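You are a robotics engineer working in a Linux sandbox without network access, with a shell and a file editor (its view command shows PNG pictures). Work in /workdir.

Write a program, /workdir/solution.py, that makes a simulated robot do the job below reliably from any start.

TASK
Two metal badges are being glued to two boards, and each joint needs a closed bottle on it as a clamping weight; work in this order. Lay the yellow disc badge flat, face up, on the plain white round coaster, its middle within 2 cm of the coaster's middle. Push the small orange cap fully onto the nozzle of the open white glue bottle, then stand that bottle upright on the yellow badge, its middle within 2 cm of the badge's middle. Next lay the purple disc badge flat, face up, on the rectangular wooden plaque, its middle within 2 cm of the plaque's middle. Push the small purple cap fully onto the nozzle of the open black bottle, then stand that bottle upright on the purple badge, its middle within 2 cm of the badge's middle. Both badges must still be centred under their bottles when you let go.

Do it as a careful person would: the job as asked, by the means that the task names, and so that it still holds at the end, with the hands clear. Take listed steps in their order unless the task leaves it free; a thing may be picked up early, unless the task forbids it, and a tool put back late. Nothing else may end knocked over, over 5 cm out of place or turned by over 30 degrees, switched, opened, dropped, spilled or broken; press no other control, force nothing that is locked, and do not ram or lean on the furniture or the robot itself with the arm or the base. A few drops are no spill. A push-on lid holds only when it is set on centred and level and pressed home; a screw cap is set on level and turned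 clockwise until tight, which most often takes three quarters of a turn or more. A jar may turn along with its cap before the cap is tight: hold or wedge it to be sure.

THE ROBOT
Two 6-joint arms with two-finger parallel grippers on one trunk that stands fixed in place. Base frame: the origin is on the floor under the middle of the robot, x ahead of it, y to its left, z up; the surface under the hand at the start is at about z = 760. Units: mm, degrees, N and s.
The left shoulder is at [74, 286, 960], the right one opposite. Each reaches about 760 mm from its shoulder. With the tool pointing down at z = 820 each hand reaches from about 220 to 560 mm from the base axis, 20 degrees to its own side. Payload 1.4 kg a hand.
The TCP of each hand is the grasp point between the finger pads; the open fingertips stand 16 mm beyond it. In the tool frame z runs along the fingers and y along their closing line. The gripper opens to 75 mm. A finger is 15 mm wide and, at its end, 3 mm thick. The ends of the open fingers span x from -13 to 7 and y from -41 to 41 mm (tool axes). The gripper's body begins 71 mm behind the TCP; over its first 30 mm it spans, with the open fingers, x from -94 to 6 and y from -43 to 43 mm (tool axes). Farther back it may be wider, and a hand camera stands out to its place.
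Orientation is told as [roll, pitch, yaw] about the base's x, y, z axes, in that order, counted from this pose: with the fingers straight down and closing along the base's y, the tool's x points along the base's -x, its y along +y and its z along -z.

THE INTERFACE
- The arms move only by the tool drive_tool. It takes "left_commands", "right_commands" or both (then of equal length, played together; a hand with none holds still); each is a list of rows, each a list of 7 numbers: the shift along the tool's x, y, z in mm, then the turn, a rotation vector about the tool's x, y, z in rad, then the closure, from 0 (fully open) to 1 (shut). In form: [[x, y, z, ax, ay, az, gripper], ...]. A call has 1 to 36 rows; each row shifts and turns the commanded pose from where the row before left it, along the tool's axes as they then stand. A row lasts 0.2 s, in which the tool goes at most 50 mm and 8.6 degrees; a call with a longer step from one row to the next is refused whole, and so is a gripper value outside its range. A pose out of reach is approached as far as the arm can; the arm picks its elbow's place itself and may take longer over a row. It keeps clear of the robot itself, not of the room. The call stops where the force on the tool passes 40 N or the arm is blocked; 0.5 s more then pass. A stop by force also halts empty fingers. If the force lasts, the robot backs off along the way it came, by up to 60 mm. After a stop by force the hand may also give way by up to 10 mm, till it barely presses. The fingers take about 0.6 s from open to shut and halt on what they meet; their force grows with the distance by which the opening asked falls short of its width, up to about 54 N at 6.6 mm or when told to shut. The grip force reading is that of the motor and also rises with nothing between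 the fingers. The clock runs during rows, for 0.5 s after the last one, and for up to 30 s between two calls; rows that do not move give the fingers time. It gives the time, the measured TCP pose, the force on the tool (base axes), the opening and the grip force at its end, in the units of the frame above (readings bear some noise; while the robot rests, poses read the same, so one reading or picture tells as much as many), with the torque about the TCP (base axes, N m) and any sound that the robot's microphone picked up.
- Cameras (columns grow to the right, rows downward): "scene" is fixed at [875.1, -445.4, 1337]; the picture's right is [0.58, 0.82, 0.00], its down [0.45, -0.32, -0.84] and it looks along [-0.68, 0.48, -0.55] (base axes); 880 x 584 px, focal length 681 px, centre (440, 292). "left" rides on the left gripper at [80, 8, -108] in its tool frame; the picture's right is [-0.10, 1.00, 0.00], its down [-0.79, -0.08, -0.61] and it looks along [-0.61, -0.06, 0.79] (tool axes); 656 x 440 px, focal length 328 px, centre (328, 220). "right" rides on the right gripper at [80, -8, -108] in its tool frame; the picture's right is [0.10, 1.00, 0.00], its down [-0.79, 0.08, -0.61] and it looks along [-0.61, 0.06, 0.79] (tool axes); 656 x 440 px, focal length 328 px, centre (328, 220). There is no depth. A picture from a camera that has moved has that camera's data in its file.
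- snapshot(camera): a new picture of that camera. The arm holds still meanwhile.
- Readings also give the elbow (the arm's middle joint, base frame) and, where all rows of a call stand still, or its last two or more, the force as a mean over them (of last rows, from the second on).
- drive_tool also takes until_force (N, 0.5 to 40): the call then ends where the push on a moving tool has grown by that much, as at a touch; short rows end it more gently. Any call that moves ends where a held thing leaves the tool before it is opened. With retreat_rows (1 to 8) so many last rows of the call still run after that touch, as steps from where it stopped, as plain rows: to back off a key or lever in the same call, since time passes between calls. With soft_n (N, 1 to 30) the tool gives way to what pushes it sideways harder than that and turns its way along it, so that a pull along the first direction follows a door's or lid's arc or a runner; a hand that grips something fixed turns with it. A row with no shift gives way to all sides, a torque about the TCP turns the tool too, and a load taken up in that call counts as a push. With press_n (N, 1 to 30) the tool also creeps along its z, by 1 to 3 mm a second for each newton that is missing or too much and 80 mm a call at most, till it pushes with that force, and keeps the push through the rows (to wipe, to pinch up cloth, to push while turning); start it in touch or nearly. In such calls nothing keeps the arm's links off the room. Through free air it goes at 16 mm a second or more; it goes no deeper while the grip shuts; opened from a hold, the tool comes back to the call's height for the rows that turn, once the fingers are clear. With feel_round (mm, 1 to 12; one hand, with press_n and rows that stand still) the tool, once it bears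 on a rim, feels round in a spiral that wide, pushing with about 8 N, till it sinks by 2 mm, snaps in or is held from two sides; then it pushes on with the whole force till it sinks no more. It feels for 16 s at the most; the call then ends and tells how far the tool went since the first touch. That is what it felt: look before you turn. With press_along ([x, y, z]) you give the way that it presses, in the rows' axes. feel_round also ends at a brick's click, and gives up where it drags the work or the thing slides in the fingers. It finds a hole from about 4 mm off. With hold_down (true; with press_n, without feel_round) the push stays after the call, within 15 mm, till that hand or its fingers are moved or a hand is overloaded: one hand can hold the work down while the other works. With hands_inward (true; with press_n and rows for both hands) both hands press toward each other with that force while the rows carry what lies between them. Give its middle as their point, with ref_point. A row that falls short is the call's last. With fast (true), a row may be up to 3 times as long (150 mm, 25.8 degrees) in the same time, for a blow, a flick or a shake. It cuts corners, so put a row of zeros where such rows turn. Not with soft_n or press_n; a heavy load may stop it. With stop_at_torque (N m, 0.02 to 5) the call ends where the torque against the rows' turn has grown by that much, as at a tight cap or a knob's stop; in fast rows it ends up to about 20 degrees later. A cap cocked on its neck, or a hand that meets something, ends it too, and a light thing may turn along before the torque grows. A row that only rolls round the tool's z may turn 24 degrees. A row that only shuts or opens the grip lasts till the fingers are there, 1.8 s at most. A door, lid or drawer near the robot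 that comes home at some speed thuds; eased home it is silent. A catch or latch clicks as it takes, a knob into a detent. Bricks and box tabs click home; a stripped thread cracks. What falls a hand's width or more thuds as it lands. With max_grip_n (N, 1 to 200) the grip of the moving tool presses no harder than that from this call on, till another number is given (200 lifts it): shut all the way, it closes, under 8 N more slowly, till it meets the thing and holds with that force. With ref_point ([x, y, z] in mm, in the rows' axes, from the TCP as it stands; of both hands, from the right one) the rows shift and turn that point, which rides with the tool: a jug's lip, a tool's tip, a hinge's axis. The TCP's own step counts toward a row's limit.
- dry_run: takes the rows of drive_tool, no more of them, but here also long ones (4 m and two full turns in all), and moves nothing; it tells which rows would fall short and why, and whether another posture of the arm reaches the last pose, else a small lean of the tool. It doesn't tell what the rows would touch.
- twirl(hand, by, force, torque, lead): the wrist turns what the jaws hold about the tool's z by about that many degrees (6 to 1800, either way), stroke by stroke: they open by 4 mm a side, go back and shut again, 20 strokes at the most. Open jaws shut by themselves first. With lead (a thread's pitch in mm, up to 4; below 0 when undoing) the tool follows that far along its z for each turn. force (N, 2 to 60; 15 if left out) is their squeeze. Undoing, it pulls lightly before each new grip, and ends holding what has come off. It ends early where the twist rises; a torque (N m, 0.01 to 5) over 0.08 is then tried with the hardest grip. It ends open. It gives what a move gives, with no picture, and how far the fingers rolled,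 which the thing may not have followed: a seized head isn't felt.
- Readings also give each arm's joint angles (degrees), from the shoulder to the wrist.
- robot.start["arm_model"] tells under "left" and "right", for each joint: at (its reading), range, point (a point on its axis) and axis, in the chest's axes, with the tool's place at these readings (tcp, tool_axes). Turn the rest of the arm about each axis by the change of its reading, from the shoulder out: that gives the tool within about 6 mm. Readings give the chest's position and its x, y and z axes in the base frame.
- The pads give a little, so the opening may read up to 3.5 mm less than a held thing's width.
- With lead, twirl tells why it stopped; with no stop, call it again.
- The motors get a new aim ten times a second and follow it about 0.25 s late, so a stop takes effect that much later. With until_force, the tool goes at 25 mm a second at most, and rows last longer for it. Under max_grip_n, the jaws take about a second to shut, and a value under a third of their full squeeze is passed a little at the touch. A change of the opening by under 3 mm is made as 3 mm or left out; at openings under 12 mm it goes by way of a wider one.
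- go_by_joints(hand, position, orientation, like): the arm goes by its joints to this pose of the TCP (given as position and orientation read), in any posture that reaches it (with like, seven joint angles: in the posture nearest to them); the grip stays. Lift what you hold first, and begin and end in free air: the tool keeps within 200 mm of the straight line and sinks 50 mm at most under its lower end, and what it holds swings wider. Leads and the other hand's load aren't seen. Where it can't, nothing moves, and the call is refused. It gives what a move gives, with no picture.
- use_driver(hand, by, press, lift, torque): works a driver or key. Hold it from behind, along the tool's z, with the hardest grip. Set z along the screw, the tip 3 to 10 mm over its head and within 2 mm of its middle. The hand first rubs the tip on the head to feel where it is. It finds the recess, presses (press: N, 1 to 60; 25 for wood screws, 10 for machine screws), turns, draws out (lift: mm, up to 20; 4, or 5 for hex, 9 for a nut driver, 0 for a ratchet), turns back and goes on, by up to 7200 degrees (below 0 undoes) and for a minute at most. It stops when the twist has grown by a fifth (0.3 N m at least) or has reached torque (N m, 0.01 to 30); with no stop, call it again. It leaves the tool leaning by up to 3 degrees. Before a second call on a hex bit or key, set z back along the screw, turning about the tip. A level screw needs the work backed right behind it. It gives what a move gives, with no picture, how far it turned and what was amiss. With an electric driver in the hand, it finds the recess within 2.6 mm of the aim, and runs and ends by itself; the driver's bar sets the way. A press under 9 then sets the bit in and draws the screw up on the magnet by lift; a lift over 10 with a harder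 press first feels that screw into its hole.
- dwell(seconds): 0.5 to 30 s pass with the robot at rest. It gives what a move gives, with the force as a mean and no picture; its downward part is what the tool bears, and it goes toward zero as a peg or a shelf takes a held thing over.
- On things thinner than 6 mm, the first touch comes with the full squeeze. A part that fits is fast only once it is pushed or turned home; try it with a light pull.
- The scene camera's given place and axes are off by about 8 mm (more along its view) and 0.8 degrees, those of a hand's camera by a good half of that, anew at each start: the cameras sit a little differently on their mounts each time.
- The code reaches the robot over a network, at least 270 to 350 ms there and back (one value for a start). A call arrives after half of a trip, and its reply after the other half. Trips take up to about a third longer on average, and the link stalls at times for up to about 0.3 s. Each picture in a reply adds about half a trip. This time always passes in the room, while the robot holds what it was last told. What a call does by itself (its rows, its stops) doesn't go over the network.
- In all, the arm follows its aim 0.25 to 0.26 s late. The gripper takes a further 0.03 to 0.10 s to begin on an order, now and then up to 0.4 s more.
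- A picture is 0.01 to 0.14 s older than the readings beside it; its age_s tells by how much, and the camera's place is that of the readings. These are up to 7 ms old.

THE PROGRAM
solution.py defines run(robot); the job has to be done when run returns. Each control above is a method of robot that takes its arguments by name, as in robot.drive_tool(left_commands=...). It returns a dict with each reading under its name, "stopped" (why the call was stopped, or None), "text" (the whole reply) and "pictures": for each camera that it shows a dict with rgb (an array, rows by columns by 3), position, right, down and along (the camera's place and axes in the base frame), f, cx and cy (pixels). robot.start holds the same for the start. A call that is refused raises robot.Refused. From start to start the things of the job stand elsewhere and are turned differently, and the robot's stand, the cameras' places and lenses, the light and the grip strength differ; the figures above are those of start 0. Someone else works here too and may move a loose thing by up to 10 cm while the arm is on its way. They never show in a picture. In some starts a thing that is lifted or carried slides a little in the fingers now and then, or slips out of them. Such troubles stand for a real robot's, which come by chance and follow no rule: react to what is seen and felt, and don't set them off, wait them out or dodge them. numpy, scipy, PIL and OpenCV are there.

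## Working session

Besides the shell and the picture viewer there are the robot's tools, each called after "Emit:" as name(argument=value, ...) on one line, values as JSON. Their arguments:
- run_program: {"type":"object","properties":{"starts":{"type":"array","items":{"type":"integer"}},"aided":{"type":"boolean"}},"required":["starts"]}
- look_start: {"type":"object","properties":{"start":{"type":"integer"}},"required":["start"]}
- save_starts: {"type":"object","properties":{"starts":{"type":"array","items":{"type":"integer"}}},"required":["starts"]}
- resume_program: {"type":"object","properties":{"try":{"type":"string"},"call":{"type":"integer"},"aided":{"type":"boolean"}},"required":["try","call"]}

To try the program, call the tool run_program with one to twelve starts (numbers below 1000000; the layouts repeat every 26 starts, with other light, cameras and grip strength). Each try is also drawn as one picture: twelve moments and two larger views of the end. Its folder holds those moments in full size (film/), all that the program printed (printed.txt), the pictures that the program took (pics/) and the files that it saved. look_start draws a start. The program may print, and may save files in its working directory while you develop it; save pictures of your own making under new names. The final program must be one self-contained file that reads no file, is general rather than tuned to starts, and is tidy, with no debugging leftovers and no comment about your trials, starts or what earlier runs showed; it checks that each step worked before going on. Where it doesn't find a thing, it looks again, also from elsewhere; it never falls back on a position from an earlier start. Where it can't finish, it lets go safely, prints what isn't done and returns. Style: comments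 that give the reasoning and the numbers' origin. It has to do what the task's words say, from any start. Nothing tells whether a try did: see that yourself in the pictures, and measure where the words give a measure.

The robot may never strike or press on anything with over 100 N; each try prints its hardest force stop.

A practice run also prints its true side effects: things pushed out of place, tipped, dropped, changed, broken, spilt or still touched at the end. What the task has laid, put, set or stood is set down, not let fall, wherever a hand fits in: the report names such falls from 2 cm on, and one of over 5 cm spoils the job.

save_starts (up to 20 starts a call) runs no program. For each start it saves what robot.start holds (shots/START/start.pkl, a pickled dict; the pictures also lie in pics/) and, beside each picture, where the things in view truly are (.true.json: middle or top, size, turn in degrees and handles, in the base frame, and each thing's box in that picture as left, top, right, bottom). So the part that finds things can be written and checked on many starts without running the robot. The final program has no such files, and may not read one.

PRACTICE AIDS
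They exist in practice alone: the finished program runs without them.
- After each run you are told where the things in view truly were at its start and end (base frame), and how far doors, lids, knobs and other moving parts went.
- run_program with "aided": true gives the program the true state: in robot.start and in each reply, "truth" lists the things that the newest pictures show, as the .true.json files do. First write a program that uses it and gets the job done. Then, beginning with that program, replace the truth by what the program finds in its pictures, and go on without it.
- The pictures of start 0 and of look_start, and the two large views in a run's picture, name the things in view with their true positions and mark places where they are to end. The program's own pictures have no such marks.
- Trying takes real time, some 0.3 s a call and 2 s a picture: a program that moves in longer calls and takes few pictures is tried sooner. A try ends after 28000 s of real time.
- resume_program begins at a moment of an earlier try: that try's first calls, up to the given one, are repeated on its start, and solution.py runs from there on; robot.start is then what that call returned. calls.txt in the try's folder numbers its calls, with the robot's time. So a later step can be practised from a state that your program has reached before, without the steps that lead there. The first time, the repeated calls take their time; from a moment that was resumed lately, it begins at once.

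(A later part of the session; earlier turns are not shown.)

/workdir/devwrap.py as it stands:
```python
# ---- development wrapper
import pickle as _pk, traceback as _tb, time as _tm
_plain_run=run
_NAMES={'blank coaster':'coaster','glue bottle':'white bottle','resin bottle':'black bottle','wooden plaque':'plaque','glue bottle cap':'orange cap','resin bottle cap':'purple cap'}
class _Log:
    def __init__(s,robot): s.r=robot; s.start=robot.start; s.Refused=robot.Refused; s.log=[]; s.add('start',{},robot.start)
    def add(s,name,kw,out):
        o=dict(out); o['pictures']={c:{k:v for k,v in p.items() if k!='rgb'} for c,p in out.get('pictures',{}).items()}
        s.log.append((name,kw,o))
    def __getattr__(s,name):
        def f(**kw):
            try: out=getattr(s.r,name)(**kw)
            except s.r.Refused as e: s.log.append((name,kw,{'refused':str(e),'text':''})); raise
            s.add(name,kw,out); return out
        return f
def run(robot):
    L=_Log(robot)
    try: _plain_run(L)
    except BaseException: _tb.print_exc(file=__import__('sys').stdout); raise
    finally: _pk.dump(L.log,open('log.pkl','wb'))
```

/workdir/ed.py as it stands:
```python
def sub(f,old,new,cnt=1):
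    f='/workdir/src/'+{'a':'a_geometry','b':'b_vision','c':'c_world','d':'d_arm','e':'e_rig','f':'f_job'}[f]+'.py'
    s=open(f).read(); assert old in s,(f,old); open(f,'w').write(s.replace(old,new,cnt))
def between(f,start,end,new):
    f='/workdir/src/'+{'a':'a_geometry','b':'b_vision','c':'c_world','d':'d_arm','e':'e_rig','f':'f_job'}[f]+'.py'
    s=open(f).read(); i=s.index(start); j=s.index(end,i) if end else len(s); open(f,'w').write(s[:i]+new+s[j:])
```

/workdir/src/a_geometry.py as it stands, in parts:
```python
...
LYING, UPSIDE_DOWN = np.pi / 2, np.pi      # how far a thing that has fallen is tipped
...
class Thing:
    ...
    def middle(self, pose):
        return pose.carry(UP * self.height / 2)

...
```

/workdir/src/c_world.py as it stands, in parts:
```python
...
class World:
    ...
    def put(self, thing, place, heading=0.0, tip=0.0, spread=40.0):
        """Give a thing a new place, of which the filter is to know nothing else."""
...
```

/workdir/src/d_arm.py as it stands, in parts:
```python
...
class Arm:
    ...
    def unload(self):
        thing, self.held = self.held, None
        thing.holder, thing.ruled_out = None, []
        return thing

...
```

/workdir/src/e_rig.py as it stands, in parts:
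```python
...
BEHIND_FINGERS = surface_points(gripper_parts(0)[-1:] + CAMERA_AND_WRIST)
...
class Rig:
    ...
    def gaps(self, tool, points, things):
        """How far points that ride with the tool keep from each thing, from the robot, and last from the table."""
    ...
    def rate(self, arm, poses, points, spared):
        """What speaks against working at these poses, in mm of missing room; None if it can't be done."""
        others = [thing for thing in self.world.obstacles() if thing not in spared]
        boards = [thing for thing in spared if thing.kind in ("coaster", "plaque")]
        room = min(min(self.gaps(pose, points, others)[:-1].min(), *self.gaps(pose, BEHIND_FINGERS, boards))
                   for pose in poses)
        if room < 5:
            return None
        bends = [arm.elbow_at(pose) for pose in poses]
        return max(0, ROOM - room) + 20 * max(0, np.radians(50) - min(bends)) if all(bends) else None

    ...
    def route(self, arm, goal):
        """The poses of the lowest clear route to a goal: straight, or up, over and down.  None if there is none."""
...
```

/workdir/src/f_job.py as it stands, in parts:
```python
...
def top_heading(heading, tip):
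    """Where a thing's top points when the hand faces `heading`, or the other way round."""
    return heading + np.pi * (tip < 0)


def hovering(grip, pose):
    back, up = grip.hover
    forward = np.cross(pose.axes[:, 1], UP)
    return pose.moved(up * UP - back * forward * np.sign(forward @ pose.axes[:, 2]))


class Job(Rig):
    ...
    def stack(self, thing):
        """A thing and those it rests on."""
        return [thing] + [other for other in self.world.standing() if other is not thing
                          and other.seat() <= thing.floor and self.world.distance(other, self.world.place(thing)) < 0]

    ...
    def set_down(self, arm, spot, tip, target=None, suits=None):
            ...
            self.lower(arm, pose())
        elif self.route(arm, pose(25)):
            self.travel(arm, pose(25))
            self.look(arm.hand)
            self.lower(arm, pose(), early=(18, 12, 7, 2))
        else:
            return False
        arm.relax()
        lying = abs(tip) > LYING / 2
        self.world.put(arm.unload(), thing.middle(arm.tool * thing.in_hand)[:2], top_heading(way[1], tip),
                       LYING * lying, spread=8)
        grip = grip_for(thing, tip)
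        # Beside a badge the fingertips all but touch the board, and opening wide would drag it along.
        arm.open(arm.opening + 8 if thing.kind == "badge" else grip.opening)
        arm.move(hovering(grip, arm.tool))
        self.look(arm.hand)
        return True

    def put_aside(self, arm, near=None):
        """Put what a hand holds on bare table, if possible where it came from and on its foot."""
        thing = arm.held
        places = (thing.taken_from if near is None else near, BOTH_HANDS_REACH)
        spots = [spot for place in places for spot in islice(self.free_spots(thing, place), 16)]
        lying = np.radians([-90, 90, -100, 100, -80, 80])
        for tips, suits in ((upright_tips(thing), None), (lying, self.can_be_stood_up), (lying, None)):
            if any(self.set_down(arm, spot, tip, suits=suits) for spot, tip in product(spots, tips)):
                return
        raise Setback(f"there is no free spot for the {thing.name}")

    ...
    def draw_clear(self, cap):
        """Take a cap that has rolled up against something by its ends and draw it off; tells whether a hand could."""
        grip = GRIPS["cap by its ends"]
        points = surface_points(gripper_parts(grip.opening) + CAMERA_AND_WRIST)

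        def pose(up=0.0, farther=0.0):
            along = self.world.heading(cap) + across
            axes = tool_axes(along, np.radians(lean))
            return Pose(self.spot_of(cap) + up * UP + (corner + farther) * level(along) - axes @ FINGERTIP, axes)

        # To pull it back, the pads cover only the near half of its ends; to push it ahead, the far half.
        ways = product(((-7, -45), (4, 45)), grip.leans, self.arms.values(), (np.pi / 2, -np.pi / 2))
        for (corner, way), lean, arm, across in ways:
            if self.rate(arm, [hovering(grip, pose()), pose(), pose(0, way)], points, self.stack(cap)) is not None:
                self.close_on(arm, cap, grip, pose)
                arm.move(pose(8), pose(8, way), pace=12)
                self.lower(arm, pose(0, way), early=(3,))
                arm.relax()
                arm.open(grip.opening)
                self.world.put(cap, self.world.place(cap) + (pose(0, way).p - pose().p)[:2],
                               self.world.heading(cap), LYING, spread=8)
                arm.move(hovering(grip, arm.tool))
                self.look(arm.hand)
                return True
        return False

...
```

View /workdir/pics/tf1.png

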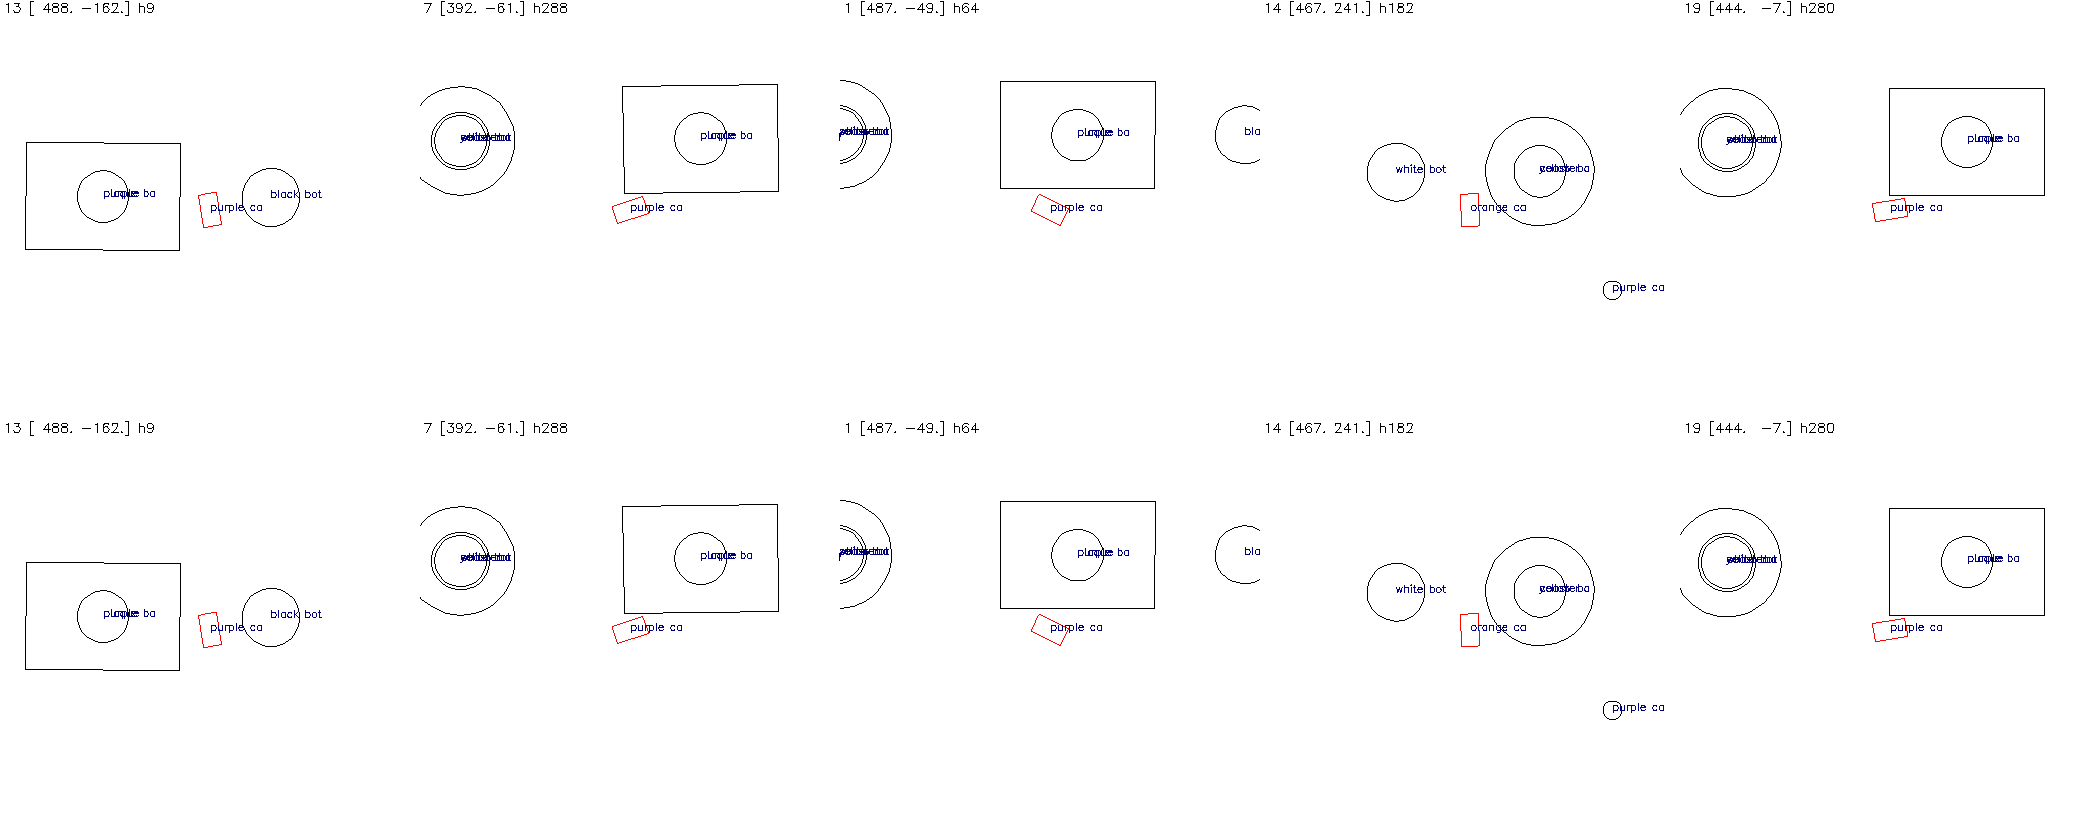

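View /workdir/pics/tf2.png

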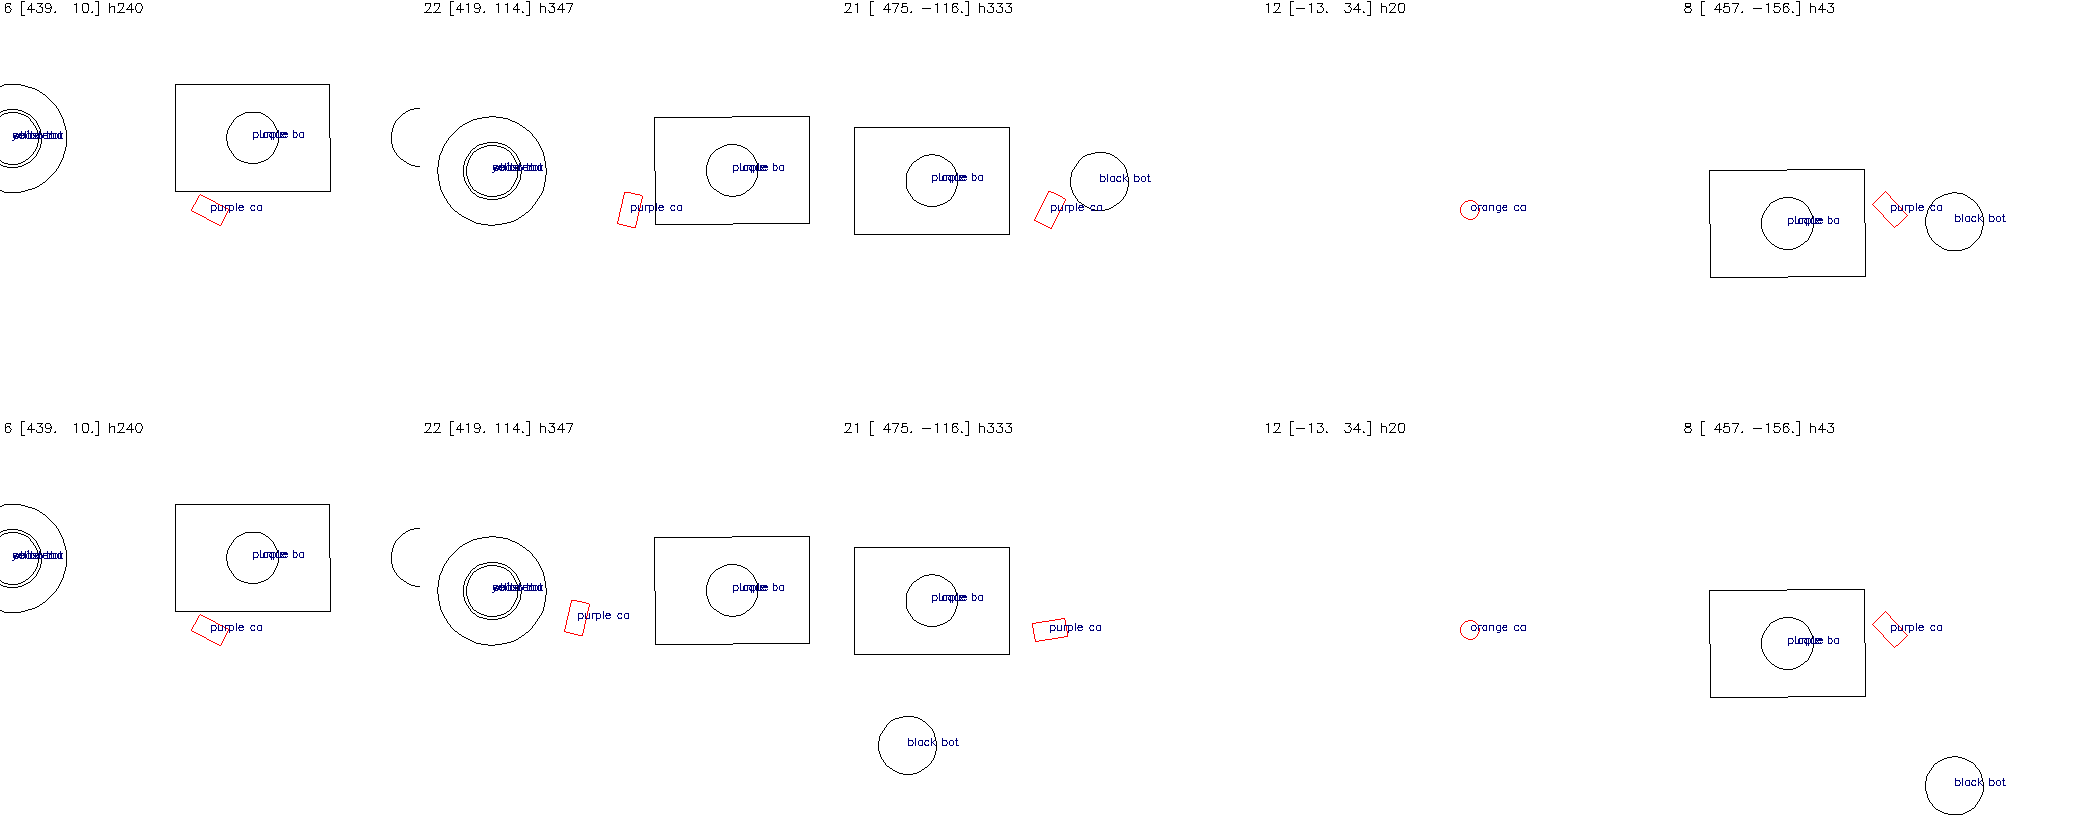

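```bash
cd /workdir; cat > /tmp/e2.py <<'EOF'
import sys
sys.path.insert(0,'/workdir')
from ed import *
sub('e', '''        room = min(min(self.gaps(pose, points, others)[:-1].min(), *self.gaps(pose, BEHIND_FINGERS, boards))
                   for pose in poses)
''', '''        leeway = [4 * (thing.height < thing.radius) for thing in others] + [0, 0]      # what is flat can't topple
        room = min(min(*self.gaps(pose, points, others)[:-1] + leeway, *self.gaps(pose, BEHIND_FINGERS, boards))
                   for pose in poses)
''')
sub('f', '''        ways = product(((-7, -45), (4, 45)), grip.leans, self.arms.values(), (np.pi / 2, -np.pi / 2))
        for (corner, way), lean, arm, across in ways:
            if self.rate(arm, [hovering(grip, pose()), pose(), pose(0, way)], points, self.stack(cap)) is not None:
''', '''        turns, grasps = np.radians([90, -90, 75, -75, 105, -105]), ((-7, -45), (-11, -45), (4, 45))
        for (corner, way), across, lean, arm in product(grasps, turns, grip.leans, self.arms.values()):
            poses = [hovering(grip, pose()), pose(), pose(0, way)]
            if self.rate(arm, poses, points, self.stack(cap)) is not None and self.route(arm, poses[0]):
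''')
EOF
python3 /tmp/e2.py; (timeout 550 python3 t_fallen.py cap 1 40 > /tmp/tf1.txt 2>&1 &) ; timeout 550 python3 t_fallen.py cap 2 40 > /tmp/tf2.txt 2>&1; sleep 8; grep -h BAD /tmp/tf1.txt /tmp/tf2.txt | cut -c1-200; grep -h -E "[0-9][0-9]s$" /tmp/tf1.txt /tmp/tf2.txt | cut -c1-200; tail -qn1 /tmp/tf1.txt /tmp/tf2.txt
```

```text
BAD 22 purple cap [419. 114.] tip 90 h 347 ['90@347', '90@347', '90@347', '90@347'] 3s
BAD 12 orange cap [-13.  34.] tip 180 h 20 [' where no hand can take it', ' where no hand can take it', ' where no hand can take it', ' where no hand can take it'] 4s
BAD 3 purple cap [ 438. -106.] tip 180 h 169 ['ee spot for the purple cap', 'ee spot for the purple cap', 'ee spot for the purple cap', 'ee spot for the purple cap'] 11s
OK  13 purple cap [ 488. -162.] tip 90 h 9 ['90@9', '90@273', '0@108'] 17s
OK  11 purple cap [369.  52.] tip 90 h 48 ['90@177', '0@61'] 13s
OK  18 orange cap [408. 227.] tip 180 h 242 ['90@310', '0@325'] 13s
OK  17 purple cap [397. -76.] tip 180 h 227 ['90@67', '0@67'] 26s
OK  23 orange cap [409. 231.] tip 90 h 284 ['90@284', '0@121'] 12s
OK  13 purple cap [385. -42.] tip 90 h 302 ['90@218', '0@38'] 11s
OK  2 purple cap [420.   3.] tip 180 h 215 ['90@253', '0@337'] 24s
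OK  2 orange cap [460.  69.] tip 90 h 47 ['90@142', '0@47'] 12s
OK  14 purple cap [419.  28.] tip 90 h 18 ['90@310', '90@186', '0@47'] 16s
OK  2 purple cap [380.  48.] tip 180 h 230 ['90@66', '0@66'] 13s
OK  17 purple cap [ 509. -208.] tip 180 h 72 ['180@72', '90@292', '0@292'] 18s
OK  21 purple cap [ 475. -116.] tip 90 h 333 ['90@333', '90@278', '0@108'] 15s
OK  0 purple cap [ 372. -190.] tip 90 h 75 ['90@101', '0@22'] 10s
OK  11 orange cap [379. 252.] tip 90 h 55 ['90@285', '0@125'] 14s
OK  21 orange cap [432. 126.] tip 180 h 257 ['90@266', '0@118'] 24s
OK  9 purple cap [360. -31.] tip 90 h 39 ['90@276', '0@301'] 15s
OK  3 purple cap [ 395. -105.] tip 180 h 111 ['90@53', '90@313', '0@337'] 19s
OK  8 purple cap [ 457. -156.] tip 90 h 43 ['90@43', '90@43', '90@279', '0@99'] 16s
OK  10 orange cap [384. 200.] tip 180 h 293 ['90@325', '0@325'] 41s
BAD 3 purple cap [ 438. -106.] tip 180 h 169 ['ee spot for the purple cap', 'ee spot for the purple cap', 'ee spot for the purple cap', 'ee spot for the purple cap'] 11s
40 40
37 40
```

```bash
cd /workdir; cat src/d_arm.py
```

```text
# ------------------------------------------------------------------ the arms

# Each joint is a spring with dry friction.  Both were measured, from the shoulder out: how
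# far a joint trails its command at the end of a slow move, and its stiffness in N mm per rad.
# The second joint bears the arm, so its friction grows with the hand's distance from the shoulder.
FRICTION = np.radians([0.22, 0.0, 0.35, 0.22, 0.25, 0.25])
FRICTION_PER_MM = np.radians([0, 0.0017, 0, 0, 0, 0])
STIFFNESS = np.array([80e3, 80e3, 80e3, 10e3, 10e3, 10e3])
BOTTLE_WEIGHT = 1.5                         # N, from how far it bends the wrist; the rest weigh nothing to speak of
BRISK, STEADY, SLOW = 45.0, 24.0, 5.0       # mm a row; 50 are allowed
HELD_UP = 7.5                               # friction alone stops a descent 5 mm short at most
TURN_ARM = 320.0                            # a radian counts as this many mm: a brisk row turns under 8.6 degrees


def stated_pose(picture):
    return Pose(picture["position"], nearest_rotation([picture["right"], picture["down"], picture["along"]]))


def way_between(start, end):
    return max(length(end.p - start.p), TURN_ARM * length(turn_of(end.axes @ start.axes.T)))


class Arm:
    """One arm: moves in the corrected frame, grips, and knows where its camera sits."""

    def __init__(self, robot, world, hand):
        self.robot, self.world, self.hand = robot, world, hand
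        self.linkage = Linkage(robot.start, hand)
        self.angles = self.linkage.rest
        self.slope = self.linkage.slope(self.angles)
        world.add_arm(hand, self.slope)
        self.heard = ""                     # all sounds since this was last emptied
        self.note(robot.start)
        self.command = self.read            # where the rows have left the commanded pose
        self.sag = np.zeros(6)              # the joints' mean lag, learnt slowly on the way
        self.aim_off = np.zeros(3)          # makes up for what the last descents have missed by
        self.closure = 1 - min(self.opening / FULL_OPENING, 1)
        self.held = None
        self.stated_mount = self.mount = self.read.inverse() * stated_pose(robot.start["pictures"][hand])
        self.mount_found = False

    def note(self, reply):
        def reading(name):
            return reply[f"{self.hand}_{name}"]

        axes = Rotation.from_euler("xyz", reading("orientation"), degrees=True).as_matrix() @ FINGERS_DOWN
        self.arrive(Pose(reading("position"), axes), np.radians(reading("joint angles"))[self.linkage.used])
        self.opening = reading("gripper_width")
        self.force = np.array(reply.get(f"{self.hand}_mean force", reading("wrist_force")))
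        self.heard += str(reply.get("heard") or "")

    def arrive(self, read, rough_angles):
        angles = self.linkage.solve(read, rough_angles)     # finer than the angles' own readings
        angles = rough_angles if angles is None else angles
        slope = self.linkage.slope(angles)
        self.world.foresee(self.hand, self.slope, slope, length(angles - self.angles), arrived=True)
        self.read, self.angles, self.slope = read, angles, slope

    @property
    def tool(self):
        return self.world.corrected(self.hand, self.read)

    def parts(self):
        """The whole arm and what it holds, as convex parts."""
        tool, ball = self.tool, 42 * block((-1, 1), (-1, 1), (-1, 1))
        _, joints, _ = self.linkage.forward(self.angles)
        links = [np.vstack([joints[i] + ball, joints[i + 1] + ball]) for i in range(3)]
        return links + [tool.carry(part) for part in self.hand_parts()]

    def hand_parts(self):
        return gripper_parts(self.opening) + CAMERA_AND_WRIST + self.load_parts()

    def load_parts(self):
        return [self.held.in_hand.carry(part) for part in self.held.parts()] if self.held else []

    def find_mount(self, picture):
        """Find where the camera really sits, from the outline of the open fingers."""
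        view = View(picture, self.stated_mount)
        steps = np.linspace(0.1, 0.9, 5)[:, None, None]
        points, ways = [], []
        for side in (-1, 1):
            corners = ((FINGER_OUTLINE + [0, self.opening / 2, 0]) * [1, side, 1])[::side]
            points.append((corners[:-1] * (1 - steps) + corners[1:] * steps).reshape(-1, 3))
            ways.append(np.tile(np.diff(corners, axis=0), (len(steps), 1)))
        points = np.vstack(points)
        along = view.project(points + 0.01 * np.vstack(ways))[0] - view.project(points)[0]
        normals = along[:, ::-1] * [-1, 1] / np.linalg.norm(along, axis=1)[:, None]
        # The mount is off by 3 to 4.5 mm on each axis (one sigma): search to 4 sigma, dark inside.
        shifts = block(np.arange(-16, 17, 2), np.arange(-16, 17, 2), np.arange(-16, 17, 4))
        pixels = view.project((shifts @ view.pose.axes.T)[:, None] + points)[0]
        grey = cv2.GaussianBlur(view.smooth.mean(2), (0, 0), 1.3)
        score = np.clip(sample(grey, pixels + 3 * normals) - sample(grey, pixels - 3 * normals), -30, 50).mean(1)
        fit = fit_outline(view, lambda _, pose: (pose.carry(points), normals),
                          Pose(view.pose.axes @ shifts[score.argmax()]), np.array([3.0] * 3 + [0.005] * 3),
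                          view.cover([], 0), 5.0, dark_inside=True)
        if fit and fit.support > 0.75:
            self.mount, self.mount_found = fit.pose.inverse() * self.stated_mount, True

    def joints_for(self, goal, angles):
        """The joint readings at which the tool will truly be at `goal`, or None."""
        error = self.world.error(self.hand)
        for _ in range(2):
            angles = self.linkage.solve(goal.moved(-error[:3], -error[3:]), angles)
            if angles is None:
                return None
            error = self.world.foresee(self.hand, self.slope, self.linkage.slope(angles), length(angles - self.angles))
        return angles

    def elbow_at(self, goal):
        """The elbow's bend at a pose, or None if that is out of comfortable reach."""
        angles = self.joints_for(goal, self.linkage.rest)
        # Near a limit there is no room left for leading the joints; a stretched arm follows poorly.
        if angles is None or self.linkage.slack(angles) < np.radians(4) or angles[2] < np.radians(22):
            return None
        return angles[2]

    def drawn_in(self, pose):
        """A pose, drawn towards the shoulder as far as it takes to reach it; None if that doesn't help."""
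        poses = (pose.moved(-pull * level(self.linkage.heading_to(pose.p))) for pull in range(0, 200, 20))
        return next((pose for pose in poses if self.elbow_at(pose)), None)

    def at_ease(self, point):
        """The pose at a point that is farthest from the wrist's limits."""
        return Pose(point, tool_axes(self.linkage.heading_to(point), np.radians(25)))

    def can_follow(self, poses):
        angles = self.angles
        for pose in poses:
            before, angles = angles, self.joints_for(pose, angles)
            # Poses some 30 mm apart need only small turns, unless the arm would have to flip over.
            if angles is None or pose is not poses[0] and np.abs(angles - before).max() > np.radians(30):
                return False
        return True

    def reach(self, goal, angles):
        angles = self.joints_for(goal, angles)
        if angles is None:
            raise Setback(f"the {self.hand} hand cannot reach where it should go")
        return angles

    def wind_up(self, angles, point, lift):
        """By how much the joints must be led to pull a point (tool axes) up with this force."""
        true_angles = angles + self.world.offsets(self.hand)
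        lever = self.linkage.forward(true_angles)[0].axes @ point
        return lift * self.linkage.slope(true_angles).T @ np.r_[UP, np.cross(lever, UP)] / STIFFNESS

    def send(self, rows, **options):
        """Play rows, keeping track of the commanded pose and of what the fingers hold."""
        for first in range(0, len(rows), 36):
            batch, before = rows[first:first + 36], self.tool.p
            try:
                reply = self.robot.drive_tool(**{f"{self.hand}_commands": batch}, **options)
            except self.robot.Refused as why:
                raise Setback(f"the {self.hand} arm refused a move: {why}") from why
            self.note(reply)
            for row in batch:
                self.command = self.command * Pose(row[:3], turn(row[3:6]))
            halted = reply["stopped"] or "commanded pose is now" in reply["text"]
            if halted:
                self.command = self.read
            # The pads give by 3.5 mm at most; fingers that have closed further have lost their hold.
            if self.held and self.opening < 2 * self.held.radius - 6:
                thing = self.unload()
                # It fell somewhere on this way, and may have bounced off about as far as it fell.
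                way, fall = (self.tool.p - before)[:2], self.tool.p[2] - TABLE_Z
                self.world.lose(thing, before[:2] + way / 2, length(way) / 2 + fall + MOVED_AT_MOST)
                raise Setback(f"the {thing.name} has slipped out of the fingers")
            if halted:
                raise Setback(f"the {self.hand} arm stopped: {reply['stopped'] or 'a move fell short'}")

    def unload(self):
        thing, self.held = self.held, None
        thing.holder, thing.ruled_out = None, []
        return thing

    def drive(self, legs):
        """Take the commanded pose through (joint angles, mm a row, rows of rest) in straight lines."""
        rows, pose = [], self.command
        for angles, pace, rest in legs:
            start, end = pose, self.linkage.forward(angles)[0]
            count = int(way_between(start, end) / pace) + 1
            for k in range(1, count + 1):
                before, pose = pose, start.towards(end, k / count)
                step = before.inverse() * pose
                rows.append([*map(float, step.p), *map(float, turn_of(step.axes)), self.closure])
            rows += [[0.0] * 6 + [self.closure]] * rest
        self.send(rows)

    def move(self, *goals, pace=STEADY, touching=False):
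        """Go through true poses, the last 10 mm slowly, leading each joint by its friction and load."""
        # The arm follows 0.25 s late; a row of rest at each corner keeps it from cutting them.
        legs = [(goal, pace, 1) for goal in goals[:-1]]
        start, end = goals[-2] if legs else self.tool, goals[-1]
        way = way_between(start, end)
        descent = start.p[2] - end.p[2] > 0.3 * way
        if descent:
            end = end.moved(self.aim_off)
        if way > 20:
            legs.append((start.towards(end, 1 - 10 / way), pace, 0))
        angles, commands = self.angles, []
        for goal, pace, rest in legs + [(end, min(pace, SLOW), 0)]:
            before, angles = angles, self.reach(goal, angles)
            friction = FRICTION + FRICTION_PER_MM * length((goal.p - self.linkage.points[0])[:2])
            sense = np.clip((angles - before) / 0.002, -1, 1)     # 0.002 rad is under 1 mm at the tool
            command = angles + self.sag + friction * sense
            if self.held and self.held.kind == "bottle":
                command += self.wind_up(angles, self.held.in_hand.carry(50 * UP), BOTTLE_WEIGHT)
            commands.append((command, pace, rest))
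        self.drive(commands)
        # Where a joint sticks is partly chance, so only a part of each miss is learnt.
        miss = self.tool.p - goals[-1].p
        if descent and not touching and miss[2] > HELD_UP:
            self.aim_off[:] = 0
            raise Setback(f"something holds the {self.hand} hand up")
        if descent and not touching and way < 100:
            self.aim_off = np.clip(self.aim_off - 0.6 * miss, -8, 8)
        elif not descent:
            self.sag += 0.15 * (angles - self.angles)

    def settle(self, goal, tolerance):
        """Until the TCP is this near its goal, come down on it anew: like descents miss alike."""
        for _ in range(4):
            if length(goal.p - self.tool.p) < tolerance:
                return
            self.move(goal.moved(8 * UP), goal)

    def press(self, angles, point, force):
        """In this posture, bear straight down on a point (tool axes) with about this force.

        The wrist is so soft that merely commanding a lower pose would push along the
        line through the wrist.  So each joint is wound up by its share of the load."""
        self.drive([(angles + self.sag - self.wind_up(angles, point, force), SLOW, 2)])

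    def relax(self):
        """Take the tension out of the joints, so that the hand stays put when the fingers move."""
        self.drive([(self.angles + self.sag, SLOW, 0)])

    def open(self, opening):
        self.closure = float(1 - opening / FULL_OPENING)
        if abs(opening - self.opening) > 2:
            self.send([[0.0] * 6 + [self.closure]])

    def shut(self, force):
        self.closure = 1.0
        self.send([[0.0] * 6 + [self.closure]] * 3, max_grip_n=force)
```

```bash
cd /workdir; cat > /tmp/e3.py <<'EOF'
import sys
sys.path.insert(0,'/workdir')
from ed import *
sub('f', '''        lying = abs(tip) > LYING / 2
        self.world.put(arm.unload(), thing.middle(arm.tool * thing.in_hand)[:2], top_heading(way[1], tip),
                       LYING * lying, spread=8)
''', '''        self.world.put(arm.unload(), thing.middle(arm.tool * thing.in_hand)[:2], top_heading(way[1], tip),
                       LYING * round(abs(tip) / LYING), spread=8)
''')
sub('f', '''(lying, self.can_be_stood_up), (lying, None)):''', '''(lying, self.can_be_stood_up), ([*lying, thing.tip], None)):''')
EOF
python3 /tmp/e3.py; grep -n "UPSIDE_DOWN\|^LYING" src/*.py | cut -c1-170; python3 inject.py 16:orange_cap:3:0 18:purple_cap:4:0 17:purple_cap:3:0.5 14:lean:22:22:46 0:purple_cap:2:0.6 1:purple_cap:2:0.4 2:orange_cap:2:0.7 6:purple_cap:2:0.3 7:purple_cap:2:0.8 13:purple_cap:3:0.2 19:orange_cap:2:0.5 22:purple_cap:2:0.5 | cut -c1-200; awk 'length>120' src/*.py
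```

```text
src/a_geometry.py:23:LYING, UPSIDE_DOWN = np.pi / 2, np.pi      # how far a thing that has fallen is tipped
src/a_geometry.py:172:        self.tip = 0.0                          # or LYING, or UPSIDE_DOWN
src/c_world.py:99:            thing.tip = UPSIDE_DOWN - thing.tip
{(293, 161): [('orange cap', 3, 0.0, 0)], (297, 153): [('purple cap', 4, 0.0, 0)], (271, 450): [('purple cap', 3, 0.5, 0)], (294, 159): [('lean', 0, (22, 22, 46), 0)], (269, 51): [('purple cap', 2, 0.
```

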